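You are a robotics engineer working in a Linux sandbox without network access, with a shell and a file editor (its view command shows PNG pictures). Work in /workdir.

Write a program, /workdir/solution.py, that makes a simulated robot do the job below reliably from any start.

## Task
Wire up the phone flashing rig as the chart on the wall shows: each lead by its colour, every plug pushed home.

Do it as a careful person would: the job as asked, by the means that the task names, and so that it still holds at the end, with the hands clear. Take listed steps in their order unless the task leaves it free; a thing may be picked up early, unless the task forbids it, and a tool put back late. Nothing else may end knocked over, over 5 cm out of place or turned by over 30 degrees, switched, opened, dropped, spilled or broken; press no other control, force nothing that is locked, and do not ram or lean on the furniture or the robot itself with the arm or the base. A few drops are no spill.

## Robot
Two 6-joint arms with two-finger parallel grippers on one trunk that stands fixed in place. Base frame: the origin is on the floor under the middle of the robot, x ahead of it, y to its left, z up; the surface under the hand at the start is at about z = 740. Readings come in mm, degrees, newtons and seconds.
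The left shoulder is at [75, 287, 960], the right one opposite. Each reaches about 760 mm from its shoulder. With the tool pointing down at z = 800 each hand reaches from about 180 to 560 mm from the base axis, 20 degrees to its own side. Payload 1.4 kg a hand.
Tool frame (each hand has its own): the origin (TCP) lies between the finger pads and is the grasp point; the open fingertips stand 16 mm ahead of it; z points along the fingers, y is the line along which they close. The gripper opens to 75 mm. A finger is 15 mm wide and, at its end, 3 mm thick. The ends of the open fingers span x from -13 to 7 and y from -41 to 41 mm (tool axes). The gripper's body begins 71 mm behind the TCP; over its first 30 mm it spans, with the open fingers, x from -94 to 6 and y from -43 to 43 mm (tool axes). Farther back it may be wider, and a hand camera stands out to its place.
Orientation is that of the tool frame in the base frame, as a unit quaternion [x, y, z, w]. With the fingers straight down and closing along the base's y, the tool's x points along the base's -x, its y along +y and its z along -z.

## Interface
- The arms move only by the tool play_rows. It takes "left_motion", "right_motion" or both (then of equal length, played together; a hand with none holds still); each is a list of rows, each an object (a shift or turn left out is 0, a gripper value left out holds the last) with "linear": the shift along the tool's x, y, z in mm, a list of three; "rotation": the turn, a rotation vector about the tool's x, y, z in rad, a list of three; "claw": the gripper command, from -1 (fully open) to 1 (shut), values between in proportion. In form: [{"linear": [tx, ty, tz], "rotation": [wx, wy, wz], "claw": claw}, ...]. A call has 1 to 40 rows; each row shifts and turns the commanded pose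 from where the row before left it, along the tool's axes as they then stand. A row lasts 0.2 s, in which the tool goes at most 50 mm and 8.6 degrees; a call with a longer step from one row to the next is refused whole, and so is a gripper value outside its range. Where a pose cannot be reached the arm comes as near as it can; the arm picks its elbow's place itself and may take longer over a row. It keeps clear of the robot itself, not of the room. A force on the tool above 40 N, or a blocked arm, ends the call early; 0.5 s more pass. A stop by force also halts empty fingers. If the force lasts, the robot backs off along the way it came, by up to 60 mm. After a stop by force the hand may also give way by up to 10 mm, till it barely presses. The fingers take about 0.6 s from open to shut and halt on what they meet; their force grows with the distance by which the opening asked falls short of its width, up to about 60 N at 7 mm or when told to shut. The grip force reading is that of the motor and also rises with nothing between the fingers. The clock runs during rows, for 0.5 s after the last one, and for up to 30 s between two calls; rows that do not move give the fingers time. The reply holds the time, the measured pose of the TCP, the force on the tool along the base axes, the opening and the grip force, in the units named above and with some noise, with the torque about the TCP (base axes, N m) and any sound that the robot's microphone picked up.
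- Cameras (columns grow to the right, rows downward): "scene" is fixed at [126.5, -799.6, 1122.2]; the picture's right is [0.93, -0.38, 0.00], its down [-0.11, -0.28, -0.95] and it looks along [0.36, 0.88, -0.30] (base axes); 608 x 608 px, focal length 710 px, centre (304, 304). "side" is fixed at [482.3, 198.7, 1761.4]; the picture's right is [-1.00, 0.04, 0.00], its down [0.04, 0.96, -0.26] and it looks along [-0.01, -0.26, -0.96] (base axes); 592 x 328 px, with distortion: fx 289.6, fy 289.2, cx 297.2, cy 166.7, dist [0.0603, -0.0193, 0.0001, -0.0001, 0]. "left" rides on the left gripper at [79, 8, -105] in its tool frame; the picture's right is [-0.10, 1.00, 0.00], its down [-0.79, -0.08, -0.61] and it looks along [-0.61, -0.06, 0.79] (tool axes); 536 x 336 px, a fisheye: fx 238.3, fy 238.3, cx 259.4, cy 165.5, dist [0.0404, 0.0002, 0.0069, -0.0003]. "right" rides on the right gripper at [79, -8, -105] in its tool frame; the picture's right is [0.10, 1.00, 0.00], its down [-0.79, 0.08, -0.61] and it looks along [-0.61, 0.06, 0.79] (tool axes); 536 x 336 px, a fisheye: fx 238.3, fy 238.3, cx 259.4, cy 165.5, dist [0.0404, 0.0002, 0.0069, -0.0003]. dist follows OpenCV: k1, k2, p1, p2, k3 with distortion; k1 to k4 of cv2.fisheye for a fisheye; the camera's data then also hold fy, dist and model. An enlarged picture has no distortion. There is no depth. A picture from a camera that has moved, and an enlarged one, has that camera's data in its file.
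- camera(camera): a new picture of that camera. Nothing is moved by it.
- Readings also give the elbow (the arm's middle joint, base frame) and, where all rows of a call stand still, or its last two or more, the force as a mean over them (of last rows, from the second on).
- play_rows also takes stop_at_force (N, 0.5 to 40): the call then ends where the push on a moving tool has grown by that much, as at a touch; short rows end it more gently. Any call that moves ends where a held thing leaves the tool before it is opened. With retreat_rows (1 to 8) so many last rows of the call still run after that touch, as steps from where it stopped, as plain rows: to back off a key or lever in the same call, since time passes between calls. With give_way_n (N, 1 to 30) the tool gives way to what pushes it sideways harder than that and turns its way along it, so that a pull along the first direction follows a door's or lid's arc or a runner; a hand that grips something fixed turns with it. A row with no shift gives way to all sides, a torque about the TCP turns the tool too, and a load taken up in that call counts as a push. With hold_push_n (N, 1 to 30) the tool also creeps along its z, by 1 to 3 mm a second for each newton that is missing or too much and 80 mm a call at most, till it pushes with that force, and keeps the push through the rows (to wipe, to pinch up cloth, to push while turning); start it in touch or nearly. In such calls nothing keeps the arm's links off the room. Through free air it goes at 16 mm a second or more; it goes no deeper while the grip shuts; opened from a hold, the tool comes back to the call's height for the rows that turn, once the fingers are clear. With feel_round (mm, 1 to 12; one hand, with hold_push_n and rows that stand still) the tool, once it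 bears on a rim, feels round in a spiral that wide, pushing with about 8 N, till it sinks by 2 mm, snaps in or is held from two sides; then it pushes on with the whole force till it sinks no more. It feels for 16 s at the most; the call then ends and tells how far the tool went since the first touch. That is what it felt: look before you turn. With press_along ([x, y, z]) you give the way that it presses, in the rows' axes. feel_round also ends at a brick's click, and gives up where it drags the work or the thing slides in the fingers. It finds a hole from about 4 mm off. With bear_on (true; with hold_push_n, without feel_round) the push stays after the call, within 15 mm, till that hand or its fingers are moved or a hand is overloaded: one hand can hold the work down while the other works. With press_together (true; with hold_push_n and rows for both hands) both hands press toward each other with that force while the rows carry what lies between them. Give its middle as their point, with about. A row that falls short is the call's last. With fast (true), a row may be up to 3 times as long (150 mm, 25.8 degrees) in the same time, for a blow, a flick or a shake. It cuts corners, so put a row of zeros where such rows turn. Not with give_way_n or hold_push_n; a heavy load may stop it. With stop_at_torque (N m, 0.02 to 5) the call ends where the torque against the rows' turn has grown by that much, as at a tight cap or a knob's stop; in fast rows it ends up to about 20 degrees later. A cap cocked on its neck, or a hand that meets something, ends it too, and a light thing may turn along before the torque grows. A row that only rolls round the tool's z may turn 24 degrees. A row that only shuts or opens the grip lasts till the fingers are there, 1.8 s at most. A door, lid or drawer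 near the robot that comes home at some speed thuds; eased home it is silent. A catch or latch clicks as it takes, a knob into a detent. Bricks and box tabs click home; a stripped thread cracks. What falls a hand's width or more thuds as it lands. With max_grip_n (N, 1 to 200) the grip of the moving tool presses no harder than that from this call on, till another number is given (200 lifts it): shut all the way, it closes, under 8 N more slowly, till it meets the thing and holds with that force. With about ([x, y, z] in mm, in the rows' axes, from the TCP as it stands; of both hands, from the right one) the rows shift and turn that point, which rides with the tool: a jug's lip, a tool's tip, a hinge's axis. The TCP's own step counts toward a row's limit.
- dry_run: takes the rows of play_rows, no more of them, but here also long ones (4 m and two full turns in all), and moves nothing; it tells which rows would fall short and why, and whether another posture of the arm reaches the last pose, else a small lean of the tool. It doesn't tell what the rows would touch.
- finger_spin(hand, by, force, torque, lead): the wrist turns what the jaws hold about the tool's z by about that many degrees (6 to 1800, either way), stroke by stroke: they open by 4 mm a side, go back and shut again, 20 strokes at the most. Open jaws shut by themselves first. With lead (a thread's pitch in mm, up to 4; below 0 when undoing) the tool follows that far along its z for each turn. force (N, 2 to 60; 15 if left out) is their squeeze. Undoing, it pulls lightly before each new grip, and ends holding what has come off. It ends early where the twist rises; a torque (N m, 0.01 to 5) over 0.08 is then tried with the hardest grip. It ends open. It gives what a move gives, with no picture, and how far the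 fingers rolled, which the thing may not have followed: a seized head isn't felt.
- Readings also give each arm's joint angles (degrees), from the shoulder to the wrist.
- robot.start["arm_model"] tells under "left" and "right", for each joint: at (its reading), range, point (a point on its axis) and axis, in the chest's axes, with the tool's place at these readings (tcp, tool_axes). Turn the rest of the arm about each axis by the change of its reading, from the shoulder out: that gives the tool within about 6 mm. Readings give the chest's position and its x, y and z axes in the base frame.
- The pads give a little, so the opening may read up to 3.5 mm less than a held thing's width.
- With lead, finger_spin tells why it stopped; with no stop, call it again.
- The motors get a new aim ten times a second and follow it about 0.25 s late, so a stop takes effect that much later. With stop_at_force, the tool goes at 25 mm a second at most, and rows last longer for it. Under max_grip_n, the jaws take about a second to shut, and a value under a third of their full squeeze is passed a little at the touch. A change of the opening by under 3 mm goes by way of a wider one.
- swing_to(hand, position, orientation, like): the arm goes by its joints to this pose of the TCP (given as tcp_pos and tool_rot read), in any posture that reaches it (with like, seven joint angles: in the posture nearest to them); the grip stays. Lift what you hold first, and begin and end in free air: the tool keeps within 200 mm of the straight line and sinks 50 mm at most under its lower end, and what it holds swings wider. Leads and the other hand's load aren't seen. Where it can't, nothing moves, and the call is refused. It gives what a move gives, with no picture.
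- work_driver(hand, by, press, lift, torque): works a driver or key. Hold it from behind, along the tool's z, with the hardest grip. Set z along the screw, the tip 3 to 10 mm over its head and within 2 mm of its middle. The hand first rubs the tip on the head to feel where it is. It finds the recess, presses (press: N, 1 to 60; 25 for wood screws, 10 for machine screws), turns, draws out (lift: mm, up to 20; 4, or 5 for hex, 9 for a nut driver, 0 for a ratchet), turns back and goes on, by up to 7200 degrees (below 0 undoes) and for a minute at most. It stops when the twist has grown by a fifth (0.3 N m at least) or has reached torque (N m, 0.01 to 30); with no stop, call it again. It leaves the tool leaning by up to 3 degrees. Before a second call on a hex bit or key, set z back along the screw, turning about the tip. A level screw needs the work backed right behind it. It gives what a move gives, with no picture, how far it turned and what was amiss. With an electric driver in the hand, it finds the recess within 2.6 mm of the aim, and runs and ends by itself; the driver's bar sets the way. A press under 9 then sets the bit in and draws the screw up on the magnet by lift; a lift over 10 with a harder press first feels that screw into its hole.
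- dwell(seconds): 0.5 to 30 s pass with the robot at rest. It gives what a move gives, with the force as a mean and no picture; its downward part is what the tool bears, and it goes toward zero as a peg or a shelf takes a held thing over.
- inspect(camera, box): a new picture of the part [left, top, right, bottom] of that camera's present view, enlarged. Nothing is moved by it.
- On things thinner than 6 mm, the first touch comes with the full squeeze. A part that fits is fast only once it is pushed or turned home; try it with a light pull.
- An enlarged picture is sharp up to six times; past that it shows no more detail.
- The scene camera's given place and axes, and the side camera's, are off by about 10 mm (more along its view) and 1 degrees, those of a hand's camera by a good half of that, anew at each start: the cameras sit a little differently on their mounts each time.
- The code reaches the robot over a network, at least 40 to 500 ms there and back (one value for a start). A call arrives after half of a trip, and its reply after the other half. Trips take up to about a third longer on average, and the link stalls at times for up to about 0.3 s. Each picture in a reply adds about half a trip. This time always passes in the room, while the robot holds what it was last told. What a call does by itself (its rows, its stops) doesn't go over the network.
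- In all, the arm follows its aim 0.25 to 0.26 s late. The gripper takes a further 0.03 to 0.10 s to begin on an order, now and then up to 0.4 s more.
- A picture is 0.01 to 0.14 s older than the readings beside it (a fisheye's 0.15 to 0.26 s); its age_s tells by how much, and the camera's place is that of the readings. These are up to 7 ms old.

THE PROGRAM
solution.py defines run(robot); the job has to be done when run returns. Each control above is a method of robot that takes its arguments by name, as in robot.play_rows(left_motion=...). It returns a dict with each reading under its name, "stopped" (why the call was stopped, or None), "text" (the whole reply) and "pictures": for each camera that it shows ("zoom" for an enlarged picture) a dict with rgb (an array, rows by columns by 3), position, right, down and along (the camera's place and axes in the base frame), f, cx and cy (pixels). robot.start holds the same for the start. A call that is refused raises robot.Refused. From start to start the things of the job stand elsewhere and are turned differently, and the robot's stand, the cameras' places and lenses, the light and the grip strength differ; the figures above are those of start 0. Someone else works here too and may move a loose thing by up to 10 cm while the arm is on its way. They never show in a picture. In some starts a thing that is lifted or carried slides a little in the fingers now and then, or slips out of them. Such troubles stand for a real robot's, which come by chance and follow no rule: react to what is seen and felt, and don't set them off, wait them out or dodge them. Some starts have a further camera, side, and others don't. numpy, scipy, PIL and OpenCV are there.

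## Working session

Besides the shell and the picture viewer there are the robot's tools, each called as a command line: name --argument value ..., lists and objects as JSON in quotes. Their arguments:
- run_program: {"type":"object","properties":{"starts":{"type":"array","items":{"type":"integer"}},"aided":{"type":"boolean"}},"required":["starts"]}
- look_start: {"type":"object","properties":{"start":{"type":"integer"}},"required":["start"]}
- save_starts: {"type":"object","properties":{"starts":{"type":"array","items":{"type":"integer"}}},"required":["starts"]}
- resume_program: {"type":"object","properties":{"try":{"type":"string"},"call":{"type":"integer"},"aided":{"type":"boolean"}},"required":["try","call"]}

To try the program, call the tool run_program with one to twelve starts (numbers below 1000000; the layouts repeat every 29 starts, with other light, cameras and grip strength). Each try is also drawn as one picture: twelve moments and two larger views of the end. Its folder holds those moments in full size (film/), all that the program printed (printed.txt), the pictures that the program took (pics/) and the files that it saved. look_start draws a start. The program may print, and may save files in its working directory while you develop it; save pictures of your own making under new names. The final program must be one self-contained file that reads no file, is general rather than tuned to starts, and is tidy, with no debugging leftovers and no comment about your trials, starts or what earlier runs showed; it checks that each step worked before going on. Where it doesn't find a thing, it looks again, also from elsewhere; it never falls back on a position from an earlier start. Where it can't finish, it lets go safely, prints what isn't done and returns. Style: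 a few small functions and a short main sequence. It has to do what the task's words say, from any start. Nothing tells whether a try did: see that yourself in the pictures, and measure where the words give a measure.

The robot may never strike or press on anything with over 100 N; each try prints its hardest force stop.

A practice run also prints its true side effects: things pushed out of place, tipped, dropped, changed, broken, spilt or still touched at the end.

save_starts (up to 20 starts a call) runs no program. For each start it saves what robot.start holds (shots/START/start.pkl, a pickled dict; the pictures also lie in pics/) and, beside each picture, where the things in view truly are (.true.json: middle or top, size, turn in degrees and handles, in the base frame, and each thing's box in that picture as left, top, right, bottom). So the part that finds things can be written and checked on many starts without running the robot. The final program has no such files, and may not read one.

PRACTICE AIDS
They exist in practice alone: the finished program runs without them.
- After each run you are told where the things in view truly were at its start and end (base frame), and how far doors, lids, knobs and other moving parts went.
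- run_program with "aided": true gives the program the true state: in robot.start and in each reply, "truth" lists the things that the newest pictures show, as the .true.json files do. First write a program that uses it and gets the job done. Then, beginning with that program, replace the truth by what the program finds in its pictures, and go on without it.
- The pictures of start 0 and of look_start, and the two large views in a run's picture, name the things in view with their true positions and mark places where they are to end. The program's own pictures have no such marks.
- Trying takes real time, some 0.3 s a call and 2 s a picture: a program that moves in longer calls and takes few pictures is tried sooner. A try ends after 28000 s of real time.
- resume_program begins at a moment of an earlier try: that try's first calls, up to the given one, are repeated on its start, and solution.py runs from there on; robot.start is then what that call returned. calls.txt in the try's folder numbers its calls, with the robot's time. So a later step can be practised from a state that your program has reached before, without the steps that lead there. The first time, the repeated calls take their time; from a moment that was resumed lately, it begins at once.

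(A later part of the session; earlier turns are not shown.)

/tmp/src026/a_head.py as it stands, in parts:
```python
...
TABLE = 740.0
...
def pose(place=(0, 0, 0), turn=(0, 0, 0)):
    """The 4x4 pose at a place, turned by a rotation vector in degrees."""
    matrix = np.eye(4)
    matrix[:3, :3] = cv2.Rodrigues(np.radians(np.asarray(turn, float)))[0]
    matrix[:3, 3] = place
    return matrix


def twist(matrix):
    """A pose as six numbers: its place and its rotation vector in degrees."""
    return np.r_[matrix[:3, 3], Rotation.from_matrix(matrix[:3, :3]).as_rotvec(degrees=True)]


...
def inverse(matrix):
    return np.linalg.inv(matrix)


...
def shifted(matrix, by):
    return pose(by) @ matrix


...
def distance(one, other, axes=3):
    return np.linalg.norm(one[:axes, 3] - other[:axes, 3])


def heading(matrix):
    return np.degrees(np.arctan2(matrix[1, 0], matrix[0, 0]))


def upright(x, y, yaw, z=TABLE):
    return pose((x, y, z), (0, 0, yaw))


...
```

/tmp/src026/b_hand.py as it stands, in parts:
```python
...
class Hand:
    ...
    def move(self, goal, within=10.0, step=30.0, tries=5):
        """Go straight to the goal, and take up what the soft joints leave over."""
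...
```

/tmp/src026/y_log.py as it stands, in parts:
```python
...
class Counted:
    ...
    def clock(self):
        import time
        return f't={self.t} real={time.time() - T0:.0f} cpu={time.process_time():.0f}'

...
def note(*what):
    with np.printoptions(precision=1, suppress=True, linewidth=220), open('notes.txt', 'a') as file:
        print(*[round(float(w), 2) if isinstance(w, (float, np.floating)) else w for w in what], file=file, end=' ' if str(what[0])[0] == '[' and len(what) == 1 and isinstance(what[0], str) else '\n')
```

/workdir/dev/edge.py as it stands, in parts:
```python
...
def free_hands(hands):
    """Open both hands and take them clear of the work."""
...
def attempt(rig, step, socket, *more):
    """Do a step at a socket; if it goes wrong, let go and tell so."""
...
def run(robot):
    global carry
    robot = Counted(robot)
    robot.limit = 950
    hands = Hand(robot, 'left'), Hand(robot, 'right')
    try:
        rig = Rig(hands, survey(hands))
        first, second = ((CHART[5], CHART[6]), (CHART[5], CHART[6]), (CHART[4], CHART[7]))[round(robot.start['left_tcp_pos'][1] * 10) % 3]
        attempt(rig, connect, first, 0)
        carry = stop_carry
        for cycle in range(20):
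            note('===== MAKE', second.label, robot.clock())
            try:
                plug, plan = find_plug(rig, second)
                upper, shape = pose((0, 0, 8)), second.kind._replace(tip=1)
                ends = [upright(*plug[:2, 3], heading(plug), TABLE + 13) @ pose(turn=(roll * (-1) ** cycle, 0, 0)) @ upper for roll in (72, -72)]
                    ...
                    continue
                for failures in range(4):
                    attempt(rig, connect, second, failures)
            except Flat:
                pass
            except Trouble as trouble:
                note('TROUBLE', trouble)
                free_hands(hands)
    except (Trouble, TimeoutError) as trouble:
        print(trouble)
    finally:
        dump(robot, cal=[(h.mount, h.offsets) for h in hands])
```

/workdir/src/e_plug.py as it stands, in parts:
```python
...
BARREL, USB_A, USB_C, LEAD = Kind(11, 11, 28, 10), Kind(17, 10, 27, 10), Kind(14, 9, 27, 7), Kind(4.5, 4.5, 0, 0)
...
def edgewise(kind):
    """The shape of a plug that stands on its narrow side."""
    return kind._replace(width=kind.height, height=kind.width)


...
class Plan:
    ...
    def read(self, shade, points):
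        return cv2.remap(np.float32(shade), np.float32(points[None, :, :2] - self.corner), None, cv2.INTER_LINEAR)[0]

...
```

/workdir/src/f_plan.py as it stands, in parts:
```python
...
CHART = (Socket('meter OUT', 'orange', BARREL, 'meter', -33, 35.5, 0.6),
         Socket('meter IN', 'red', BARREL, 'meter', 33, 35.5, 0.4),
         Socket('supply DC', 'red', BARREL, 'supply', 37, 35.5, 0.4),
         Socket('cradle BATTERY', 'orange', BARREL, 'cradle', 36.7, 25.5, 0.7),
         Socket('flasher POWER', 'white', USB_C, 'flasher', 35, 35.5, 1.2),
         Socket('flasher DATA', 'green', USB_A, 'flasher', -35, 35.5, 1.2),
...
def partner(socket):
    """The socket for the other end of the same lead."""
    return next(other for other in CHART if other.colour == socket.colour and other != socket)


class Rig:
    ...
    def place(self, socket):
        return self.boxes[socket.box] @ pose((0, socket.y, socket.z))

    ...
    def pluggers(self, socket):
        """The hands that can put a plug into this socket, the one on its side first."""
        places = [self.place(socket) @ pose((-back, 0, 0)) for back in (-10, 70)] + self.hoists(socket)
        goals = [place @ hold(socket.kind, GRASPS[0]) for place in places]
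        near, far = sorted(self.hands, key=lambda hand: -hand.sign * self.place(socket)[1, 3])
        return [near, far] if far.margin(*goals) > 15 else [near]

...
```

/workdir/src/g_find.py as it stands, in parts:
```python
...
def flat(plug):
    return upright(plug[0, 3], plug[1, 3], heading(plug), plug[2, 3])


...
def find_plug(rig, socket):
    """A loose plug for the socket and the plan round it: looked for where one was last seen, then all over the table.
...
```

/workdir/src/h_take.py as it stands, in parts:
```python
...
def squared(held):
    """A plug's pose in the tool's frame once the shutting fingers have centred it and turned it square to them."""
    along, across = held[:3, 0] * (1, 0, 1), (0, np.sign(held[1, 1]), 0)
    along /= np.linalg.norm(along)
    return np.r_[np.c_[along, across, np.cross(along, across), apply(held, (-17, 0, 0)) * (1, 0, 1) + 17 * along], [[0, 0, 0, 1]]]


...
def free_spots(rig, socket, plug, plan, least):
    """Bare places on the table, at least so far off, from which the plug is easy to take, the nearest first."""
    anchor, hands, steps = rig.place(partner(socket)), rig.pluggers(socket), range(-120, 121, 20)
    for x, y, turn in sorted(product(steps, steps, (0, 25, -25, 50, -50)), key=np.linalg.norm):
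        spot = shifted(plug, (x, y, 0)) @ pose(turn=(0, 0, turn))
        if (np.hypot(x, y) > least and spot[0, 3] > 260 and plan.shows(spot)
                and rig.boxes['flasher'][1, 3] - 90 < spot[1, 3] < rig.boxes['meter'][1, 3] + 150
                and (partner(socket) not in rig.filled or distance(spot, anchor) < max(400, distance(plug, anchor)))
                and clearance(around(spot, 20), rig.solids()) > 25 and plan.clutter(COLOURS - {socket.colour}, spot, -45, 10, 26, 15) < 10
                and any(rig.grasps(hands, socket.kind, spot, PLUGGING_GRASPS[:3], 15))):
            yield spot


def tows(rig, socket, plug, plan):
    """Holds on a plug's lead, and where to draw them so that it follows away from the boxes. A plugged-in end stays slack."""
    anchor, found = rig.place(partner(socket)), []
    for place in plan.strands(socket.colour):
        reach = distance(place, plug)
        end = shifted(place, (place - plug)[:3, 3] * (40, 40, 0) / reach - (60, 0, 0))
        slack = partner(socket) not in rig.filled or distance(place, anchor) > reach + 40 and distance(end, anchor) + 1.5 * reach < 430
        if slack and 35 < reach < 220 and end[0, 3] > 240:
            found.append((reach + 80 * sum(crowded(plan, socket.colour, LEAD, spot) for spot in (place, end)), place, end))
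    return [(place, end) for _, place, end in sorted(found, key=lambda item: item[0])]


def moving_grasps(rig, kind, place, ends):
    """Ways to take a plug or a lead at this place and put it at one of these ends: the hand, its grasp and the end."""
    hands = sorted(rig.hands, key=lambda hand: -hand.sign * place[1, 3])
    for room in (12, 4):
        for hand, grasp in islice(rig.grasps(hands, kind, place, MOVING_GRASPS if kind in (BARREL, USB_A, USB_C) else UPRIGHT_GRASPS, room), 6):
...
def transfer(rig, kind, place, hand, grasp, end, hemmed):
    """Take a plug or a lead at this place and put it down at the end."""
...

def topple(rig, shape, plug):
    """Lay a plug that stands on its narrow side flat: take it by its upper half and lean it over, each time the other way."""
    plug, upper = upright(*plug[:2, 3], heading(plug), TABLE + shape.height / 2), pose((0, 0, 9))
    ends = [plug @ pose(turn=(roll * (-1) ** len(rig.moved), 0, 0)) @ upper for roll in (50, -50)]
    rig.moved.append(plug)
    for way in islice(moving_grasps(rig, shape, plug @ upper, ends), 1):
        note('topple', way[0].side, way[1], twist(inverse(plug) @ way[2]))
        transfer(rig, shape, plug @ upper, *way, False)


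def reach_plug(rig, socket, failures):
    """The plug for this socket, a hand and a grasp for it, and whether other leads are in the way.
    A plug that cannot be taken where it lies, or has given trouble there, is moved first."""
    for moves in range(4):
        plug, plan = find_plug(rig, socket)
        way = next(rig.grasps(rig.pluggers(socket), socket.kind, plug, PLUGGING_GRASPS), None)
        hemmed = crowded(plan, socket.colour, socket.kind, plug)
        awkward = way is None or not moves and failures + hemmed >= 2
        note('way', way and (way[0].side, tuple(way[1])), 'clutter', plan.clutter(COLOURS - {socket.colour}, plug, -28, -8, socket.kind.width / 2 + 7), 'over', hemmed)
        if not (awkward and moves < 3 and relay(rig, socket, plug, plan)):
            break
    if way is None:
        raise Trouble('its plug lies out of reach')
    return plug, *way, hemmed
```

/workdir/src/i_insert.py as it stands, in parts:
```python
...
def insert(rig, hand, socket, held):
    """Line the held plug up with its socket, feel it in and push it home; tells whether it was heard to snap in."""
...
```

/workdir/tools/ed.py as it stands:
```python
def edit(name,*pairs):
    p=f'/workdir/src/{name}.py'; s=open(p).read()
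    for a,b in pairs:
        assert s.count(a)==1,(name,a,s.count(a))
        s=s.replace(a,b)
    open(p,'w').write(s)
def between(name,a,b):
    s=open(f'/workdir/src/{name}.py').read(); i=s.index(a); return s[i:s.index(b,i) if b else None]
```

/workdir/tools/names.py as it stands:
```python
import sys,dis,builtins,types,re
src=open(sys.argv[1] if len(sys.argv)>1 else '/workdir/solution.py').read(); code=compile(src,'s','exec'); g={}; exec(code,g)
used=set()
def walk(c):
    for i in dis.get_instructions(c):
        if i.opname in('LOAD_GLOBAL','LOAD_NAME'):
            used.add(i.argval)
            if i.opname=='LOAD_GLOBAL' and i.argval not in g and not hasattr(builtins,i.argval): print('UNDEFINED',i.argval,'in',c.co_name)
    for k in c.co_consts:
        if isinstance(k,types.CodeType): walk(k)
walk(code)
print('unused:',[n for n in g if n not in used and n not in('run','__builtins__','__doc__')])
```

```bash
cd /workdir && cat src/i_insert.py src/e_plug.py
```

```text
# ---------------------------------------------------------------- plugging in

def resight(rig, hand, name, reaches):
    """Update a box's pose from a new picture of its panel; tells whether the panel showed."""
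    picture = hand.zoom(panel_outline(name, rig.boxes[name], 5))
    place = fit_panel(picture, name, rig.boxes[name], 2, reaches)
    log('panel', hand, picture, name, place)
    note('panel', None if place is None else twist(inverse(rig.boxes[name]) @ place), getattr(picture, 'note', 0))
    if place is not None:
        rig.boxes[name] = place
    return place is not None


def track_box(rig, hand, name):
    """Make sure from a safe height where the box stands, as someone may have moved it."""
    if resight(rig, hand, name, (12, 4, 2)):
        return
    for back in (0, 90):
        hand.move(shifted(hand.pose(), (-back, 0, 0)), step=12, tries=1)
        rough = find_panel(hand.look(), name, level(rig.boxes[name]), 110)
        place = None if rough is None else sight_box(hand, name, level(rough), 36)
        note('refound', None if place is None else twist(inverse(rig.boxes[name]) @ place))
        if place is not None:
            rig.boxes[name] = level(place)
            return
    raise Trouble(f'the {name} cannot be seen')


def before(rig, socket, held, gap, rise=0, aside=0):
    """The tool's pose with the held plug's tip at this gap from the socket, aimed a little upward as the wrist gives under a push."""
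    return rig.place(socket) @ pose((-gap, aside, rise), (0, -2.5, 0)) @ pose((-socket.kind.tip, 0, 0)) @ inverse(held)


def state(what, rig, hand, socket, held):
    note(what, twist(inverse(rig.place(socket)) @ hand.pose() @ held), hand.reading('force'), hand.reading('torque'), hand.reading('finger_gap'))


def carry(rig, hand, socket, held):
    """Take the held plug to above its socket. It may be hoisted on the way: that draws the lead's other end
    out from under the leads that are already plugged in, which it would otherwise hook."""
    hand.move(raised(hand.pose(), 60), step=10, tries=1)
    state('lifted', rig, hand, socket, held)
    log('lifted', hand, hand.look())
    inward = (before(rig, socket, held, 120) - hand.pose())[:2, 3]
    way = [shifted(hand.pose(), (*inward * min(1, 60 / np.linalg.norm(inward)), CLEAR - hand.pose()[2, 3]))]
    way += [place @ inverse(held) for place in rig.hoists(socket)]
    goal = before(rig, socket, held, 45)
    for place in way + [shifted(goal, (0, 0, CLEAR - goal[2, 3]))]:
        hand.move(place, step=12, tries=2)
        state('way', rig, hand, socket, held)
        if not holds(hand, socket.kind):
            raise Trouble('the plug slipped')
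    log('above', hand, hand.look())


def check_hold(rig, hand, socket, held):
    """The plug's pose in the tool's frame, as the camera now shows it."""
    pictures, tip = [], np.array([socket.kind.tip, 0, 0])
    box = hand.box_round(around(hand.pose() @ held, 20))
    for rise in (16, -5):
        hand.move(before(rig, socket, held, 30, rise), 4)
        if not holds(hand, socket.kind):
            raise Trouble('the plug slipped')
        pictures.append(Picture(hand.enlarge(box), hand.mount))
        log('held', hand, hand.picture(pictures[-1].data), tuple(socket.kind), held)
    seen, score = fit_held(pictures, socket.kind, held)
    change = inverse(held) @ seen
    note('held', twist(change), score)
    if score > 0.4:
        held = held @ (change if abs(twist(change)[4]) > 6 else pose(apply(change, tip) - tip))
    if not 32 < np.degrees(np.arcsin(held[2, 0])) < 62:
        raise Trouble('the plug has turned in the fingers')
    return held


def press(rig, hand, socket, forces):
    """Push the held plug along its socket with one force after another till it snaps in, and let up; tells whether it snapped."""
    place, start, snapped = rig.place(socket), hand.pose(), False
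    for force in forces:
        hand.exert(force * place[:3, 0], place[:3, 3])
        snapped = hand.heard('snap')
        note('press', force, snapped, twist(inverse(start) @ hand.pose()), hand.reading('force'), hand.reading('torque'))
        if snapped or distance(start, hand.pose()) > 10:
            break
    for _ in range(4):
        if np.linalg.norm(hand.reading('force')) > 3.5:
            hand.exert(np.zeros(3), place[:3, 3])
            note('let up', twist(inverse(start) @ hand.pose()), hand.reading('force'), hand.reading('torque'))
    return snapped


def line_up(rig, hand, socket, held, rise, aside):
    """Bring the held plug's tip up to its socket, by sight, as the joints have play that the readings do not show.
    The aim is a little high, because a tip that meets the panel slides down it."""
    sighted = False
    for stage, gaps in enumerate([(18, 12, 10), (8, 6, 5), (3.5, 2)] + [(1.5,)] * 5):
        sighted |= resight(rig, hand, socket.box, (3, 1) if stage else (8, 3, 1))
        _, y, z = apply(inverse(rig.place(socket)) @ hand.pose() @ held, (socket.kind.tip, 0, 0))
        note('aim', stage, y, z)
        if stage > 2 and abs(y - aside) < 0.6 and abs(z - rise) < 1.1:
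            break
        for gap in gaps:
            hand.move(before(rig, socket, held, gap, rise, aside), tries=1)
    if not sighted:
        raise Trouble('the socket cannot be seen')


def sunk(rig, hand, socket, held):
    """How far the held plug's tip shows to be behind the panel, and how far off the socket's axis."""
    if not resight(rig, hand, socket.box, (8, 3, 1)):
        return 0, 0
    x, y, z = apply(inverse(rig.place(socket)) @ hand.pose() @ held, (-17, 0, 0))
    note('entered', True, x + 17 + socket.kind.tip, y, z)
    return x + 17 + socket.kind.tip, np.hypot(y, z)


def release(rig, hand, socket):
    hand.grip(socket.kind.width + 12)
    hand.move(shifted(hand.pose(), rig.place(socket)[:3, :3] @ (-15, 0, 50)), step=15, tries=1)


def insert(rig, hand, socket, held):
    """Line the held plug up with its socket, feel it in and push it home; tells whether it was heard to snap in."""
    track_box(rig, hand, socket.box)
    hand.travel(before(rig, socket, held, 40, 16), 6)
    for rise, aside in ((2.5, 0), (3.5, 0), (3, 0.8), (3, -0.8)):
        held = check_hold(rig, hand, socket, held)
        line_up(rig, hand, socket, held, rise, aside)
        note(f'[cp{CALLS[0]}]'); state('near', rig, hand, socket, held)
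        way = rig.place(socket)[:3, 0] @ hand.pose()[:3, :3]
        sank = 'sank' in str(hand.play([{}] * 5, hold_push_n=12, feel_round=3, press_along=way.tolist()))
        note('felt', hand.reading('force'), hand.reply.get('heard'), str(hand.reply['stopped'])[30:70], [line[-20:] for line in hand.reply['text'].splitlines() if 'first touch' in line])
        snapped = hand.heard('snap') or not sank and press(rig, hand, socket, (10,))
        state('after', rig, hand, socket, held)
        depth, off = (np.inf, 0) if snapped else sunk(rig, hand, socket, held)
        if (sank or depth > 1.5) and off < 4.5:
            snapped = snapped or press(rig, hand, socket, (10, 16, 20, 24))
            release(rig, hand, socket)
            return snapped
        log('failed', hand, hand.zoom(around(hand.pose() @ held, 25)), socket, held)
        held = held @ pose((-np.clip(depth - 1.5, 0, 5), 0, 0))
        hand.move(shifted(hand.pose(), -20 * rig.place(socket)[:3, 0]), step=8, tries=1)
    raise Trouble('the plug would not go in')


def connect(rig, socket, failures):
    """Fetch the socket's plug and plug it in; if that fails, lay it back on the table."""
    plug, hand, grasp, hemmed = reach_plug(rig, socket, failures)
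    tool = hold(socket.kind, grasp)
    rig.call(hand).grip(opening(socket.kind, grasp))
    source = sight_plug(rig, hand, socket, plug, tool) @ tool
    if hemmed:
        part_leads(hand, source, socket.kind.height + 2)
    pinch(hand, source, 0)
    source = hand.pose()
    if not holds(hand, socket.kind):
        on_edge = holds(hand, edgewise(socket.kind))
        let_go(hand)
        if on_edge:
            topple(rig, edgewise(socket.kind), source @ squared(inverse(tool)))
        raise Trouble('the fingers did not shut on the plug as they should')
    try:
        carry(rig, hand, socket, squared(inverse(tool)))
        rig.filled[socket] = insert(rig, hand, socket, squared(inverse(tool)))
    except Trouble as trouble:
        note('trouble in insert', trouble, hand.reading('finger_gap'), hand.reading('force'))
        log('trouble', hand, hand.look())
        if hand.reading('finger_gap') > 1:
            hand.travel(raised(source, 60))
            set_down(hand, source)
        raise
    if not rig.filled[socket]:
        secure(rig, socket)


def seen_seated(rig, hand, socket):
    """The pose of the plug in the socket's frame, as seen from two sides, or None if none shows there."""
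    pictures = []
    for yaw in (25, -25, 0):
        if len(pictures) < 2:
            hand.travel(rig.place(socket) @ aimed((-35, 0, 75), yaw, 35), 6)
            if hand.reading('finger_gap') < 70:
                hand.grip(75)
            track_box(rig, hand, socket.box)
            if resight(rig, hand, socket.box, (2, 1)):
                picture = hand.zoom(around(rig.place(socket), 24))
                log('seat', hand, picture, socket, rig.place(socket))
                pictures.append(Picture(picture.data, inverse(rig.place(socket)) @ picture.pose))
    if not pictures:
        raise Trouble('the socket cannot be seen')
    plug, share = fit_plug(pictures, socket.colour, socket.kind, pose(), (12, 6, 6, 40, 20, 20), (8, 4, 2, 1, 1), 0.8)
    note('seat', socket.label, twist(plug), share, 'proud', -plug[0, 3] - socket.gap)
    return plug if share > 0.35 else None


def reseat(rig, hand, socket, proud):
    """Grip a plug that stands out of its socket by so many mm, and push it home."""
    goal = rig.place(socket) @ pose((-proud - socket.gap, 0, 0)) @ hold(socket.kind, GRASPS[0])
    hand.grip(socket.kind.width + 14)
    hand.move(shifted(goal, (0, 0, 25)), 2)
    hand.move(shifted(goal, (0, 0, 8)), tries=1)
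    hand.move(goal, 1.5, tries=3)
    hand.grip(0)
    note('reseat', proud, hand.reading('finger_gap'))
    if holds(hand, socket.kind):
        press(rig, hand, socket, (10, 16, 20, 24) if proud > 2.5 else (7, 12))
    release(rig, hand, socket)


def secure(rig, socket):
    """Look whether the socket's plug is there and home, and push it again if it stands out."""
    hand = rig.call(rig.pluggers(socket)[0])
    for pushes in range(3):
        plug = seen_seated(rig, hand, socket)
        if plug is None:
            del rig.filled[socket]
            return
        proud = -plug[0, 3] - socket.gap
        rig.filled[socket] = proud < 1 + 0.3 * pushes
        if rig.filled[socket] or pushes == 2:
            return
        reseat(rig, hand, socket, proud)

# ---------------------------------------------------------------- seeing the plugs
# A plug's frame lies in the middle of its body's front: x along the metal tip, y across its width, z up.
Kind = namedtuple('Kind', 'width height length tip')
BARREL, USB_A, USB_C, LEAD = Kind(11, 11, 28, 10), Kind(17, 10, 27, 10), Kind(14, 9, 27, 7), Kind(4.5, 4.5, 0, 0)
OCTAGON = np.array([(np.cos(angle), np.sin(angle)) for angle in np.linspace(0, 2 * np.pi, 9)])
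COLOURS = {'red', 'orange', 'white', 'green'}


def edgewise(kind):
    """The shape of a plug that stands on its narrow side."""
    return kind._replace(width=kind.height, height=kind.width)


def strength(rgb, colour):
    """How strongly each pixel shows a lead's colour."""
    r, g, b = np.moveaxis(rgb.astype(np.float32), -1, 0)
    amber = np.minimum(r - g, g - b)
    return {'red': r - 2 * g + b, 'orange': 1.2 * amber + np.minimum(0.8 * r, 4 * amber), 'white': np.minimum(r, b),
            'green': 2 * (g - np.maximum(r, b))}[colour].clip(0)


def disc(size):
    return cv2.getStructuringElement(cv2.MORPH_ELLIPSE, (size, size))


def block(near, far, half, low, high):
    return np.array(list(product((near, far), (-half, half), (low, high))), float)


class Plan:
    """The table as a picture shows it, seen from above at 1 px a mm, with a map for each lead's colour."""
    LEVEL = TABLE + 5

    def __init__(self, picture, solids, middle, half):
        self.corner, self.eye = np.subtract(middle[:2], half), picture.pose[:3, 3]
        x, y = np.meshgrid(*(low + np.arange(2.0 * size) for low, size in zip(self.corner, half)))
        points = np.dstack([x, y, np.full_like(x, self.LEVEL)])
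        rgb, clear = picture.sample(points), np.ones(picture.rgb.shape[:2], np.uint8)
        for place, corners in solids:
            inside = apply(place, np.linspace(corners[:, None], corners[None], 5).reshape(-1, 3))
            inside = inside[apply(inverse(picture.pose), inside)[:, 2] > 20]
            if len(inside):
                cv2.fillConvexPoly(clear, cv2.convexHull(np.int32(picture.project(inside))), 0)
        self.seen = (cv2.remap(clear, np.float32(picture.project(points)), None, cv2.INTER_NEAREST) > 0) & (rgb.max(2) > 45)
        wood = np.where(self.seen[..., None], rgb, np.median(rgb[self.seen], axis=0) if self.seen.any() else 0)
        wood = cv2.medianBlur(np.uint8(wood), 45)
        self.maps = {colour: self.seen * np.float32(np.clip(
            2.5 * (strength(rgb, colour) - strength(wood, colour)) / (wood[..., 0] + 10.0) - 0.25, 0, 1)) for colour in COLOURS}
        self.rgb = rgb

    def plugs(self, colour, kind):
        """Rough poses of the plugs of that colour and about that shape."""
        bridged = cv2.morphologyEx(self.maps[colour], cv2.MORPH_CLOSE, disc(17))
        shade, found = np.pad(np.where(cv2.dilate(self.others(colour), disc(5)) > 0.4, bridged, self.maps[colour]), 50), []
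        thick = cv2.morphologyEx(shade, cv2.MORPH_OPEN, disc(9))
        _, _, stats, middles = cv2.connectedComponentsWithStats(np.uint8(thick > 0.35))
        for column, row in np.int32(middles[1:][stats[1:, cv2.CC_STAT_AREA] > 70]):
            window, middle = shade[row - 48:row + 49, column - 48:column + 49], self.corner + (column - 50, row - 50)
            slant = (middle - self.eye[:2]) / (self.eye[2] - self.LEVEL)
            scores = np.array([cv2.matchTemplate(window, stencil(kind, yaw, slant), cv2.TM_CCORR) for yaw in range(0, 360, 6)])
            turn, y, x = np.unravel_index(scores.argmax(), scores.shape)
            plug = upright(*middle + (x - 12, y - 12), 6 * turn, TABLE + kind.height / 2) @ pose((kind.length / 2, 0, 0))
            if scores.max() > (0.5 if self.shows(plug) else 0.62) and all(distance(plug, other) > 15 for other in found):
                found.append(plug)
        return found

    def others(self, colour):
        return np.max([self.maps[other] for other in COLOURS - {colour}], axis=0)

    def read(self, shade, points):
        return cv2.remap(np.float32(shade), np.float32(points[None, :, :2] - self.corner), None, cv2.INTER_LINEAR)[0]

    def shows(self, plug):
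        return self.read(self.seen, around(plug, 25)).all()

    def clutter(self, colours, place, near, far, half, height=0):
        """The area in mm2 that leads of these colours, at this height, cover of a strip along a place's x."""
        points = apply(place, list(product(np.arange(near, far), np.arange(-half, half), [0])))
        points += (points - self.eye) * height / (self.eye[2] - self.LEVEL - height)
        return sum(np.sum(self.read(self.maps[colour], points) > 0.5) for colour in colours)

    def strands(self, colour):
        """Poses on a lead of this colour, about every 20 mm."""
        points, found = self.corner + np.argwhere(self.maps[colour] > 0.6)[:, ::-1], []
        for middle in points[::10]:
            patch = points[np.linalg.norm(points - middle, axis=1) < 12]
            (thin, long), axes = np.linalg.eigh(np.cov(patch.T, bias=True))
            place = upright(*patch.mean(0), np.degrees(np.arctan2(*axes[::-1, 1])), TABLE + LEAD.height / 2)
            if thin < 4 and long > 35 and all(distance(place, other) > 18 for other in found):
                found.append(place)
        return found


def stencil(kind, yaw, slant):
    """Weights that answer to a plug's body with its lead behind it and none of its colour beside or before it."""
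    def shadow(corners):
        points, mask = apply(upright(0, 0, yaw, 0) @ pose((kind.length / 2, 0, 0)), corners), np.zeros((73, 73), np.uint8)
        cv2.fillConvexPoly(mask, cv2.convexHull(np.int32(16 * (points[:, :2] + points[:, 2:] * slant + 36))), 1, shift=4)
        return mask
    body, lead = shadow(body_corners(kind)), shadow(block(-kind.length - 16, -kind.length, 1.5, 0, 0))
    core, spine = cv2.erode(body, np.ones((3, 3))), shadow(block(-60, 0, 2.5, 0, 0))
    ring = cv2.dilate(body, np.ones((11, 11))) > cv2.dilate(body, np.ones((3, 3))) + cv2.dilate(spine, np.ones((5, 5)))
    parts = ((0.1, core), (0.6, core > spine), (0.3, lead > body), (-0.6, ring), (-0.3, shadow(block(8, 18, 4, 0, 0)) > body))
    return np.float32(sum(weight * part / max(part.sum(), 1) for weight, part in parts))


def around(plug, margin):
    return apply(plug, block(-14 - margin, margin - 14, margin, -6, 6))


def section(kind):
    """The closed outline of a body's cross-section, the top first."""
    half, top = kind.width / 2, kind.height / 2
    roof = np.array([(half, top - 0.7), (half - 0.7, top), (0.7 - half, top), (-half, top - 0.7)])
    return 5.75 * OCTAGON if kind == BARREL else np.r_[roof, -roof, roof[:1]]


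def body_corners(kind):
    return np.array([(x, y, z) for x in (-0.3, 0.3 - kind.length) for y, z in section(kind)[1:]])


def match_outline(picture, colour, kind, place, reach):
    """Points on the rim of the plug's body, the outward ways from them, and the pixels where its colour ends."""
    corners = body_corners(kind)
    pixels = picture.project(apply(place, corners))
    px_per_mm = picture.data['f'] / np.linalg.norm(place[:3, 3] - picture.pose[:3, 3])
    hull, points, normals = cv2.convexHull(np.float32(pixels), returnPoints=False).ravel(), [], []
    for a, b in zip(hull, np.roll(hull, -1)):
        (dx, dy), length = pixels[b] - pixels[a], np.linalg.norm(pixels[b] - pixels[a])
        for part in np.arange(0.7, length / px_per_mm - 0.6, 0.7) * px_per_mm / length:
            points.append(corners[a] + part * (corners[b] - corners[a]))
            normals.append((dy / length, -dx / length))
    points, normals = np.array(points), np.array(normals)
    steps = np.arange(-reach - 0.3, reach + 0.3, 0.05) * px_per_mm
    lines = picture.project(apply(place, points))[:, None] + steps[:, None] * normals[:, None]
    shade = cv2.GaussianBlur(strength(picture.rgb, colour), (0, 0), 1)
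    profiles = cv2.remap(shade, np.float32(lines), None, cv2.INTER_LINEAR, borderMode=cv2.BORDER_REPLICATE)
    drops = cv2.blur(profiles[:, :-12] - profiles[:, 12:], (3, 1))
    sharp = drops.max(1) > 0.3 * np.percentile(drops.max(1), 75) + 4
    ends = lines[np.arange(len(lines)), drops.argmax(1) + 6]
    picture.debug = ends[sharp]
    return points[sharp], normals[sharp], ends[sharp], px_per_mm, len(points)


def fit_plug(pictures, colour, kind, guess, doubts, reaches=(4, 2, 1, 1), slack=0.6):
    """The plug's pose from its outline, and the share of the outline that fits. The doubts are those of the guess.
    Shade and gloss may widen or narrow each outline a little, and each picture may be off by its slack."""
    middle, values = pose((-kind.length / 2, 0, 0)), np.zeros(6 + 4 * len(pictures))

    def placed(values):
        return guess @ middle @ nudge(values) @ inverse(middle)

    def misses(values):
        return np.concatenate([
            (((picture.project(apply(placed(values), points)) - ends) / px_per_mm + own[:2] + own[2:] * normals) * normals).sum(1)
            for picture, (points, normals, ends, px_per_mm, _), own in zip(pictures, matches, values[6:].reshape(-1, 4))]) / 0.25
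    for reach in reaches:
        matches = [match_outline(picture, colour, kind, placed(values), reach) for picture in pictures]
        if any(len(points) < 10 for points, *_ in matches):
            return guess, 0
        values, left = settle(misses, values, np.r_[doubts, [slack, slack, slack / 2, slack / 2] * len(pictures)] / 4, 5)
    return placed(values), np.sum(np.abs(left) < 2) / sum(count for *_, count in matches)


def plug_edges(kind):
    """Short pieces of the edges that show from behind a held plug: its rear face, its front's top, its sleeve's end."""
    pieces = []
    for x, rim in ((0.5 - kind.length, section(kind)), (-0.5, section(kind)[1:4]), (-kind.length - 11, 2.8 * OCTAGON)):
        for a, b in zip(rim, rim[1:]):
            ends = np.linspace((x, *a), (x, *b), round(np.linalg.norm(b - a) / 3.5) + 1)
            pieces += [np.linspace(c, d, 6)[1:-1] for c, d in zip(ends, ends[1:])]
    return np.array(pieces)


def fit_held(pictures, kind, guess):
    """The pose of the plug between the fingers, where it may sit higher or lower and pitched, and how well that fits.
    The pictures show it against different backgrounds; only edges that are in all of them count."""
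    images = [cv2.GaussianBlur(np.log(np.float32(picture.rgb) + 20), (0, 0), 1) for picture in pictures]
    pieces, rear = plug_edges(kind), pose((-kind.length, 0, 0))

    def fitness(place):
        pixels = pictures[0].project(apply(place, pieces))
        along = pixels[:, -1:] - pixels[:, :1]
        across = 3 * along[..., ::-1] * (1, -1) / np.linalg.norm(along, axis=2, keepdims=True)
        sides = np.array([[cv2.remap(image, np.float32(pixels + side * across), None, cv2.INTER_LINEAR) for image in images]
                          for side in (-1, 1)])
        return np.tanh(np.linalg.norm(np.mean(sides[0] - sides[1], axis=2), axis=2).min(0) / 0.25).mean()
    best = np.zeros(3)
    for steps in (((-0.5, 0.5), np.arange(-7, 7.1, 0.4), np.arange(-33, 33.1, 1.5)), np.outer((0.3, 0.15, 0.5), np.arange(-2, 3))):
        tries = best + list(product(*steps))
        places = [guess @ rear @ pose((0, y, z), (0, pitch, 0)) @ inverse(rear) for y, z, pitch in tries]
        scores = np.array([fitness(place) for place in places]) - 0.006 * np.minimum(np.abs(tries[:, 2]), 15)
        best = tries[scores.argmax()]
    return places[scores.argmax()], scores.max()
```

```bash
cd /workdir && cat src/c_face.py src/d_calib.py; wc -c src/atlas.txt; cat tools/build.py; cat /tmp/feas.py
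```

```text
# ---------------------------------------------------------------- seeing the boxes
# A box's frame lies at the foot of its front panel, in the middle: x into the box, y to the left, z up.
PANEL_MIDDLE = np.array([0, 0, 55])


def panel_grid(scale, side=0, rim=0):
    """The points of a panel's picture at so many px a mm, with margins in mm."""
    y, z = np.meshgrid(70 + side - (np.arange(round((140 + 2 * side) * scale)) + 0.5) / scale,
                       110 + rim - (np.arange(round((92 + 2 * rim) * scale)) + 0.5) / scale)
    return np.dstack([0 * y, y, z])


def detail(grey, scale):
    grey = grey.astype(np.float32)
    return cv2.GaussianBlur(grey, (0, 0), max(0.6, 0.25 * scale)) - cv2.GaussianBlur(grey, (0, 0), 2.5 * scale)


def seen_print(picture, place, grid, scale):
    return detail(np.log(picture.sample(apply(place, grid))[..., :2].mean(2) + 25), scale)


def known_print(name, scale):
    ink = np.float32([0, 1, 0.6])[PANELS[name]] * BOXES[name].ink
    return detail(cv2.resize(ink, None, fx=scale / 2, fy=scale / 2,
                             interpolation=cv2.INTER_AREA if scale < 2 else cv2.INTER_LINEAR), scale)


def search_panel(picture, name, guess, side, rim, variants):
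    """Slide a panel's print over the picture, on planes near the guess; gives the best match and its pose."""
    rows, columns = np.nonzero(PANELS[name])
    top, left = rows.min() // 2, columns.min() // 2
    template = known_print(name, 1)[top:rows.max() // 2 + 1, left:columns.max() // 2 + 1]
    grid, best = panel_grid(1, side, rim), (0, guess)
    grain = np.float32(np.random.default_rng(0).normal(0, 0.005, grid.shape[:2]))  # so that blank areas match nothing
    sight = apply(guess, PANEL_MIDDLE) - picture.pose[:3, 3]
    for farther, roll, yaw in variants:
        place = shifted(guess, sight * farther / sight[0]) @ pose(PANEL_MIDDLE, (roll, 0, yaw)) @ pose(-PANEL_MIDDLE)
        scores = cv2.matchTemplate(seen_print(picture, place, grid, 1) + grain, template, cv2.TM_CCOEFF_NORMED)
        _, score, _, (column, row) = cv2.minMaxLoc(scores[top:top + 2 * rim + 1, left:left + 2 * side + 1])
        if score > best[0]:
            best = score, place @ pose((0, side - column, rim - row))
    return best


def patch_corners(name, template):
    """Where the print has 12 mm squares with edges both ways."""
    strength = cv2.cornerMinEigenVal(template, 40)
    trim = cv2.dilate(np.uint8(PANELS[name] == 2), np.ones((25, 25), np.uint8))
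    return [(row - 24, column - 24) for row in range(24, 345, 16) for column in range(24, 537, 24)
            if strength[row, column] > 0.08 * strength.max() and not trim[row // 2, column // 2]]


def match_patches(picture, place, template, corners, reach):
    """Points of the print, and the pixels at which the picture shows them."""
    seen, pairs = seen_print(picture, place, panel_grid(4, reach, reach), 4), []
    for row, column in corners:
        scores = cv2.matchTemplate(seen[row:row + 48 + 8 * reach, column:column + 48 + 8 * reach],
                                   template[row:row + 48, column:column + 48], cv2.TM_CCOEFF_NORMED)
        _, score, _, (x, y) = cv2.minMaxLoc(scores)
        if score > 0.7 and 0 < min(x, y) and max(x, y) < 8 * reach:
            fine = [(a - c) / (2 * (a - 2 * b + c) - 1e-9) for a, b, c in (scores[y, x - 1:x + 2], scores[y - 1:y + 2, x])]
            point = np.array([0, 64 - column / 4, 104 - row / 4])
            pairs.append((point, point + (0, reach - (x + fine[0]) / 4, reach - (y + fine[1]) / 4)))
    points, found = np.reshape(pairs, (-1, 2, 3)).transpose(1, 0, 2)
    return points, picture.project(apply(place, found))


def fit_panel(picture, name, guess, doubt, reaches=(4, 2, 1)):
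    """The box's pose from its print, or None. The guess's turn is trusted to within doubt degrees."""
    template, place = known_print(name, 4), guess
    corners = patch_corners(name, template)
    px_per_mm = picture.data['f'] / np.linalg.norm(guess[:3, 3] - picture.pose[:3, 3])
    for reach in reaches:
        points, pixels = match_patches(picture, place, template, corners, reach)
        if len(points) < 8:
            return None

        def misses(six):
            return (picture.project(apply(guess @ nudge(six), points)) - pixels).ravel() / (0.15 * px_per_mm)
        six, left = settle(misses, twist(inverse(guess) @ place), [100] * 3 + [doubt] * 3)
        place = guess @ nudge(six)
    good = np.hypot(*left.reshape(-1, 2).T) < 2
    picture.note = (int(good.sum()), len(points), len(corners))
    return place if good.sum() >= max(8, 0.6 * len(points)) and np.ptp(points[good, 1]) > 20 else None


def find_panel(picture, name, guess, spread):
    """A rough pose of a box that stands within about spread mm of the guess, or None."""
    depths, yaws = [x for x in range(-108, 109, 12) if abs(x) <= spread], range(-24, 25, 12) if spread > 50 else (-12, 0, 12)
    score, place = search_panel(picture, name, guess, spread + 10, 45, product(depths, (-4, 0, 4), yaws))
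    for size in (1, 0.5):
        steps = [(-size * step, 0, size * step) for step in (7, 2, 6)]
        score, place = search_panel(picture, name, place, 10, 10, product(*steps))
    picture.score = score
    return place if score > 0.45 else None


def panel_outline(name, place, margin):
    half, top = BOXES[name].width / 2 + margin, BOXES[name].height + margin
    return apply(place, [(0, y, z) for y in (-half, half) for z in (15 - margin, top)])


# ---------------------------------------------------------------- calibration
FINGERTIPS = np.array([[3.5, -41.4, 16.0], [3.5, 41.4, 16.0]])
Sighting = namedtuple('Sighting', 'hand joints slack name box')


def rest(hand):
    hand.travel(aimed((370, 400 * hand.sign, 960), 20 * hand.sign, 50))


def see_fingertips(hand):
    """Where the open fingertips show in the hand's camera, against two stretches of wall: x/z and y/z of each."""
    greys = []
    for yaw, tilt in ((15, 60), (30, 70)):
        hand.move(aimed((380, 400 * hand.sign, 980), yaw * hand.sign, tilt))
        picture = hand.picture(hand.enlarge((160, 70, 360, 270)))
        log('tips', hand, picture)
        greys.append(cv2.GaussianBlur(picture.rgb.max(2), (0, 0), 1))
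    grey = np.max(greys, axis=0)
    _, labels, stats, _ = cv2.connectedComponentsWithStats(np.uint8(grey < 0.55 * np.percentile(grey, 70)))
    fingers = np.isin(labels, [i for i in np.unique(labels[-1]) if i and stats[i, cv2.CC_STAT_AREA] > 3000])
    tops = np.where(fingers.any(0), fingers.argmax(0), len(grey))
    tips = []
    for columns in np.array_split(np.arange(len(tops)), 2):
        top = tops[columns].min()
        tips.append((columns[tops[columns] <= top + 2].mean(), top))
    return (np.array(tips) - (picture.data['cx'], picture.data['cy'])) / picture.data['f']


def sight_box(hand, name, guess, spread):
    """Look closely at a box's panel; gives its pose, or None."""
    picture = hand.zoom(panel_outline(name, guess, spread / 2 + 10))
    rough = find_panel(picture, name, guess, spread)
    place = None if rough is None else fit_panel(picture, name, rough, 15)
    log('sight', hand, picture, name, place)
    return place


def view_of(box, yaw=0, tilt=50, lean=0):
    """A pose from which the panel shows just below the fingertips."""
    return box @ aimed(PANEL_MIDDLE, yaw, tilt, lean) @ pose((-9, 0, -120))


def level(place):
    return upright(place[0, 3], place[1, 3], heading(place))


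def calibrate(hands, sightings, boxes):
    """Fit the joints' offsets, the cameras' mounts and the boxes' places to all that was seen."""
    names, middle = sorted({s.name for s in sightings}), pose(PANEL_MIDDLE)

    def misses(values):
        places = {name: upright(*three) for name, three in zip(names, values[24:].reshape(-1, 3))}
        parts = []
        for hand, own in zip(hands, values[:24].reshape(2, 12)):
            mount = hand.nominal_mount @ nudge(own)
            tips = apply(inverse(mount), FINGERTIPS)
            parts.append((tips[:, :2] / tips[:, 2:] - hand.tips).ravel() / 0.002)
            for s in (s for s in sightings if s.hand is hand):
                seen = hand.forward(s.joints + own[6:])[0] @ s.slack @ mount @ s.box
                parts.append(twist(inverse(places[s.name] @ middle) @ seen @ middle) / (2.5, 3, 2, 0.5, 0.7, 0.5))
        return np.concatenate(parts)
    start = [(*twist(inverse(hand.nominal_mount) @ hand.mount), *hand.offsets) for hand in hands]
    start += [(*boxes[name][:2, 3], heading(boxes[name])) for name in names]
    doubts = [9, 9, 9, 0.8, 0.8, 0.8, 1, 1.2, 1.2, 5, 3, 3] * 2 + [1e4] * 3 * len(names)
    values, left = settle(misses, np.concatenate(start), doubts, 4)
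    for hand, own in zip(hands, values[:24].reshape(2, 12)):
        hand.mount, hand.offsets = hand.nominal_mount @ nudge(own), own[6:]
    boxes.update({name: upright(*three) for name, three in zip(names, values[24:].reshape(-1, 3))})


def search_box(hand, name, boxes):
    """A rough pose of a box, from wide pictures taken near where it should stand in the row."""
    row = list(BOXES)
    y = np.mean([place[1, 3] + 170 * row.index(other) for other, place in boxes.items()] or [245]) - 170 * row.index(name)
    for x, aside in product((370, 320), (0, 70, -70)):
        hand.move(aimed((x, hand.sign * max(hand.sign * (y + aside), -120), 900), 0, 50))
        place = find_panel(hand.look(), name, upright(500, y + aside, 0), 130)
        if place is not None:
            return level(place)
    raise Trouble(f'the {name} could not be found')


def survey(hands):
    """Find the four boxes, and calibrate both arms on them."""
    views = ((1, 0, 50, 0, 0), (0, 0, 50, 0, 0), (0, 30, 45, 15, 0), (0, -25, 38, -15, 0), (0, 0, 45, 0, 90),
             (1, -30, 55, 10, 0), (1, 25, 45, -15, 0), (2, -15, 45, 0, 0), (1, -10, 35, 0, 70))
    boxes, sightings = {}, []
    for hand in hands:
        hand.tips = see_fingertips(hand)
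    calibrate(hands, sightings, boxes)
    for hand in hands:
        for index, yaw, tilt, lean, back in views:
            name = list(BOXES)[::hand.sign][index]
            if name not in boxes:
                boxes[name] = search_box(hand, name, boxes)
            hand.move(view_of(boxes[name], yaw * hand.sign, tilt, lean * hand.sign) @ pose((0, 0, -back)))
            place = sight_box(hand, name, boxes[name], 36)
            if place is None:  # the box may have been moved
                boxes[name], sightings = search_box(hand, name, boxes), [s for s in sightings if s.name != name]
                continue
            slack = inverse(hand.forward(hand.joints())[0]) @ hand.read_pose()
            sightings.append(Sighting(hand, hand.joints(), slack, name, inverse(hand.pose() @ hand.mount) @ place))
            calibrate(hands, sightings, boxes)
        rest(hand)
        if sum(s.hand is hand for s in sightings) < 3:
            raise Trouble(f'the {hand.side} arm could not be calibrated')
    return boxes
3188 src/atlas.txt
import sys,glob
parts=sorted(glob.glob('/workdir/src/[a-y]_*.py'))
if len(sys.argv)>1: parts=[p for p in parts if 'main' not in p or '+main' in sys.argv]+[a for a in sys.argv[1:] if a[0]!='+']
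s=''.join(open(p).read() for p in parts).replace('@ATLAS@',open('/workdir/src/atlas.txt').read())
open('/workdir/solution.py','w').write(s)
import sys; sys.path.insert(0,'tools')
from lib import *
L=load('028_8')
class R: start=L['start']
hands=[Hand(R,'left'),Hand(R,'right')]
rig=Rig(hands,{n:true_box(8,n) for n in BOXES})
shape=edgewise(USB_C)
for x,y in ((270,-170),(300,-100),(340,-100),(380,-100),(300,0),(360,0)):
  for h in (20,45,70,95,120,150):
    plug=upright(x,y,h,747); row=[]
    for roll in (50,-50,40,-40):
        ok=[]
        for hand in hands:
          for g in UPRIGHT_GRASPS:
            if g.skew==0 and any(rig.grasps([hand],shape,plug,[g],7)) and any(rig.grasps([hand],shape,plug@pose(turn=(roll,0,0))@pose((0,0,9)),[g],10)): ok.append(f"{hand.side[0]}{g.tilt}{'f'*g.flipped}")
        row.append(f"{roll}:{','.join(ok)}".ljust(34))
    print(x,y,h,*row)
```

```bash
cd /workdir && cat tools/ed.py && python3 - <<'E'
import sys; sys.path.insert(0,'tools')
from ed import *
edit('h_take.py',
('''    """Bare places on the table, at least so far off, from which the plug is easy to take, the nearest first."""
    anchor, hands, steps = rig.place(partner(socket)), rig.pluggers(socket), range(-120, 121, 20)
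    for x, y, turn in sorted(product(steps, steps, (0, 25, -25, 50, -50)), key=np.linalg.norm):
''','''    """Bare places on the table, at least so far off, from which the plug is easy to take, the nearest first.
    The smallest plug is kept away from its lead's other end, as a tightly bent lead twists it onto its side."""
    anchor, hands, steps = rig.place(partner(socket)), rig.pluggers(socket), range(-120, 121, 20)
    room = 320 * (socket.kind == USB_C and partner(socket) in rig.filled)

    def cost(move):
        return np.linalg.norm(move) + 3 * max(0, room - distance(shifted(plug, (*move[:2], 0)), anchor))
    for x, y, turn in sorted(product(steps, steps, (0, 25, -25, 50, -50)), key=cost):
'''),
(between('h_take.py','def topple(','def reach_plug') if False else open('src/h_take.py').read().split('def topple(')[1].split('def reach_plug')[0],
'''rig, socket, plug, plan):
    """Lay a plug that stands on its narrow side flat: take it by its upper half to a free spot and lean it over there,
    each time the other way."""
    shape, upper, way = edgewise(socket.kind), pose((0, 0, 9)), (-1) ** len(rig.moved)
    plug = upright(*plug[:2, 3], heading(plug), TABLE + shape.height / 2)
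    spots = list(islice(free_spots(rig, socket, plug, plan, 35), 60))
    rig.moved.append(plug)
    for roll in (50 * way, -50 * way, 0):
        for hand, grasp, end in moving_grasps(rig, shape, plug @ upper, [spot @ pose(turn=(roll, 0, 0)) @ upper for spot in spots]):
            note('topple', hand.side, grasp, roll, twist(plug), 'to', twist(flat(end)), distance(end, rig.place(partner(socket))), hand.robot.clock())
            transfer(rig, shape, plug @ upper, hand, grasp, end, False)
            rig.hints[socket.colour].append(flat(end))
            return


'''),
('''    """The plug for this socket, a hand and a grasp for it, and whether other leads are in the way.''',
 '''    """The plug for this socket, the plan round it, a hand and a grasp for it, and whether other leads are in the way.'''),
("    return plug, *way, hemmed","    return plug, plan, *way, hemmed"))
edit('i_insert.py',("plug, hand, grasp, hemmed = reach_plug","plug, plan, hand, grasp, hemmed = reach_plug"),
("topple(rig, edgewise(socket.kind), source @ squared(inverse(tool)))","topple(rig, socket, source @ squared(inverse(tool)), plan)"))
s=open('dev/edge.py').read()
a=s.index("        first, second =");b=s.index("    except (Trouble, TimeoutError)")
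s=s[:a]+'''        first, second = CHART[5], CHART[6]
        attempt(rig, connect, first, 0)
        carry = stop_carry
        anchor = rig.place(first)
        for cycle in range(20):
            note('===== MAKE', second.label, robot.clock())
            try:
                for _ in range(3):
                    plug, plan = find_plug(rig, second)
                    d = distance(plug, anchor)
                    note('dist', d, twist(plug))
                    if d < 225:
                        break
                    spots = [upright(x, y, h, plug[2, 3]) for x in range(265, 330, 15) for y in range(-300, 100, 15) for h in (70, 80, 90)]
                    spots = [p for p in spots if d - 75 < distance(p, anchor) < max(d - 45, 222) and p[1, 3] > anchor[1, 3] + 40]
                    spots.sort(key=lambda p: distance(p, plug) + abs(heading(p) - 82))
                    for way in islice(moving_grasps(rig, second.kind, plug, spots[:20]), 1):
                        note('make', way[0].side, way[1], twist(way[2]))
                        transfer(rig, second.kind, plug, *way, False)
                        rig.hints['green'].append(way[2])
                        break
                    else:
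                        note('no make')
                        break
                for failures in range(5):
                    attempt(rig, connect, second, failures)
            except Flat:
                pass
            except Trouble as trouble:
                note('TROUBLE', trouble)
                free_hands(hands)
'''+s[b:]
s=s.replace("robot.limit = 950","robot.limit = 1100")
open('dev/edge.py','w').write(s)
E
sed -n '/^def topple/,/^def reach_plug/p' src/h_take.py; python3 tools/build.py dev/edge.py && python3 tools/names.py; ls runs | tail -8
```

```text
def edit(name,*pairs):
    p=f'/workdir/src/{name}.py'; s=open(p).read()
    for a,b in pairs:
        assert s.count(a)==1,(name,a,s.count(a))
        s=s.replace(a,b)
    open(p,'w').write(s)
def between(name,a,b):
    s=open(f'/workdir/src/{name}.py').read(); i=s.index(a); return s[i:s.index(b,i) if b else None]
def topple(rig, shape, plug):
    """Lay a plug that stands on its narrow side flat: take it by its upper half and lean it over, each time the other way."""
    plug, upper = upright(*plug[:2, 3], heading(plug), TABLE + shape.height / 2), pose((0, 0, 9))
    ends = [plug @ pose(turn=(roll * (-1) ** len(rig.moved), 0, 0)) @ upper for roll in (50, -50)]
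    rig.moved.append(plug)
    for way in islice(moving_grasps(rig, shape, plug @ upper, ends), 1):
        note('topple', way[0].side, way[1], twist(inverse(plug) @ way[2]))
        transfer(rig, shape, plug @ upper, *way, False)


def reach_plug(rig, socket, failures):
unused: ['checkpoint', 'restore']
027_start42
027_start8
028_start0
028_start20
028_start32
028_start36
028_start42
028_start8Traceback (most recent call last):
  File "<stdin>", line 3, in <module>
  File "/workdir/tools/ed.py", line 2, in edit
    p=f'/workdir/src/{name}.py'; s=open(p).read()
                                   ~~~~^^^
FileNotFoundError: [Errno 2] No such file or directory: '/workdir/src/h_take.py.py'
```

```bash
cd /workdir && python3 - <<'E'
import sys; sys.path.insert(0,'tools')
from ed import *
edit('h_take',
('''    """Bare places on the table, at least so far off, from which the plug is easy to take, the nearest first."""
    anchor, hands, steps = rig.place(partner(socket)), rig.pluggers(socket), range(-120, 121, 20)
    for x, y, turn in sorted(product(steps, steps, (0, 25, -25, 50, -50)), key=np.linalg.norm):
''','''    """Bare places on the table, at least so far off, from which the plug is easy to take, the nearest first.
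    The smallest plug is kept away from its lead's other end, as a tightly bent lead twists it onto its side."""
    anchor, hands, steps = rig.place(partner(socket)), rig.pluggers(socket), range(-120, 121, 20)
    room = 320 * (socket.kind == USB_C and partner(socket) in rig.filled)

    def cost(move):
        return np.linalg.norm(move) + 3 * max(0, room - distance(shifted(plug, (*move[:2], 0)), anchor))
    for x, y, turn in sorted(product(steps, steps, (0, 25, -25, 50, -50)), key=cost):
'''),
(between('h_take','def topple(','def reach_plug'),
'''def topple(rig, socket, plug, plan):
    """Lay a plug that stands on its narrow side flat: take it by its upper half to a free spot and lean it over there,
    each time the other way."""
    shape, upper, way = edgewise(socket.kind), pose((0, 0, 9)), (-1) ** len(rig.moved)
    plug = upright(*plug[:2, 3], heading(plug), TABLE + shape.height / 2)
    spots = list(islice(free_spots(rig, socket, plug, plan, 35), 60))
    rig.moved.append(plug)
    for roll in (50 * way, -50 * way, 0):
        for hand, grasp, end in moving_grasps(rig, shape, plug @ upper, [spot @ pose(turn=(roll, 0, 0)) @ upper for spot in spots]):
            note('topple', hand.side, grasp, roll, twist(plug), 'to', twist(flat(end)), distance(end, rig.place(partner(socket))), hand.robot.clock())
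            transfer(rig, shape, plug @ upper, hand, grasp, end, False)
            rig.hints[socket.colour].append(flat(end))
            return


'''),
('''    """The plug for this socket, a hand and a grasp for it, and whether other leads are in the way.''',
 '''    """The plug for this socket, the plan round it, a hand and a grasp for it, and whether other leads are in the way.'''),
("    return plug, *way, hemmed","    return plug, plan, *way, hemmed"))
edit('i_insert',("plug, hand, grasp, hemmed = reach_plug","plug, plan, hand, grasp, hemmed = reach_plug"),
("topple(rig, edgewise(socket.kind), source @ squared(inverse(tool)))","topple(rig, socket, source @ squared(inverse(tool)), plan)"))
s=open('dev/edge.py').read()
a=s.index("        first, second =");b=s.index("    except (Trouble, TimeoutError)")
s=s[:a]+'''        first, second = CHART[5], CHART[6]
        attempt(rig, connect, first, 0)
        carry = stop_carry
        anchor = rig.place(first)
        for cycle in range(20):
            note('===== MAKE', second.label, robot.clock())
            try:
                for _ in range(3):
                    plug, plan = find_plug(rig, second)
                    d = distance(plug, anchor)
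                    note('dist', d, twist(plug))
                    if d < 225:
                        break
                    spots = [upright(x, y, h, plug[2, 3]) for x in range(265, 330, 15) for y in range(-300, 100, 15) for h in (70, 80, 90)]
                    spots = [p for p in spots if d - 75 < distance(p, anchor) < max(d - 45, 222) and p[1, 3] > anchor[1, 3] + 40]
                    spots.sort(key=lambda p: distance(p, plug) + abs(heading(p) - 82))
                    for way in islice(moving_grasps(rig, second.kind, plug, spots[:20]), 1):
                        note('make', way[0].side, way[1], twist(way[2]))
                        transfer(rig, second.kind, plug, *way, False)
                        rig.hints['green'].append(way[2])
                        break
                    else:
                        note('no make')
                        break
                for failures in range(5):
                    attempt(rig, connect, second, failures)
            except Flat:
                pass
            except Trouble as trouble:
                note('TROUBLE', trouble)
                free_hands(hands)
'''+s[b:]
s=s.replace("robot.limit = 950","robot.limit = 1100")
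open('dev/edge.py','w').write(s)
E
python3 tools/build.py dev/edge.py && python3 tools/names.py; grep -c "def topple(rig, socket" solution.py; grep -n "def stop_carry" solution.py
```

```text
unused: ['checkpoint', 'restore']
1
1374:def stop_carry(rig, hand, socket, held):
```

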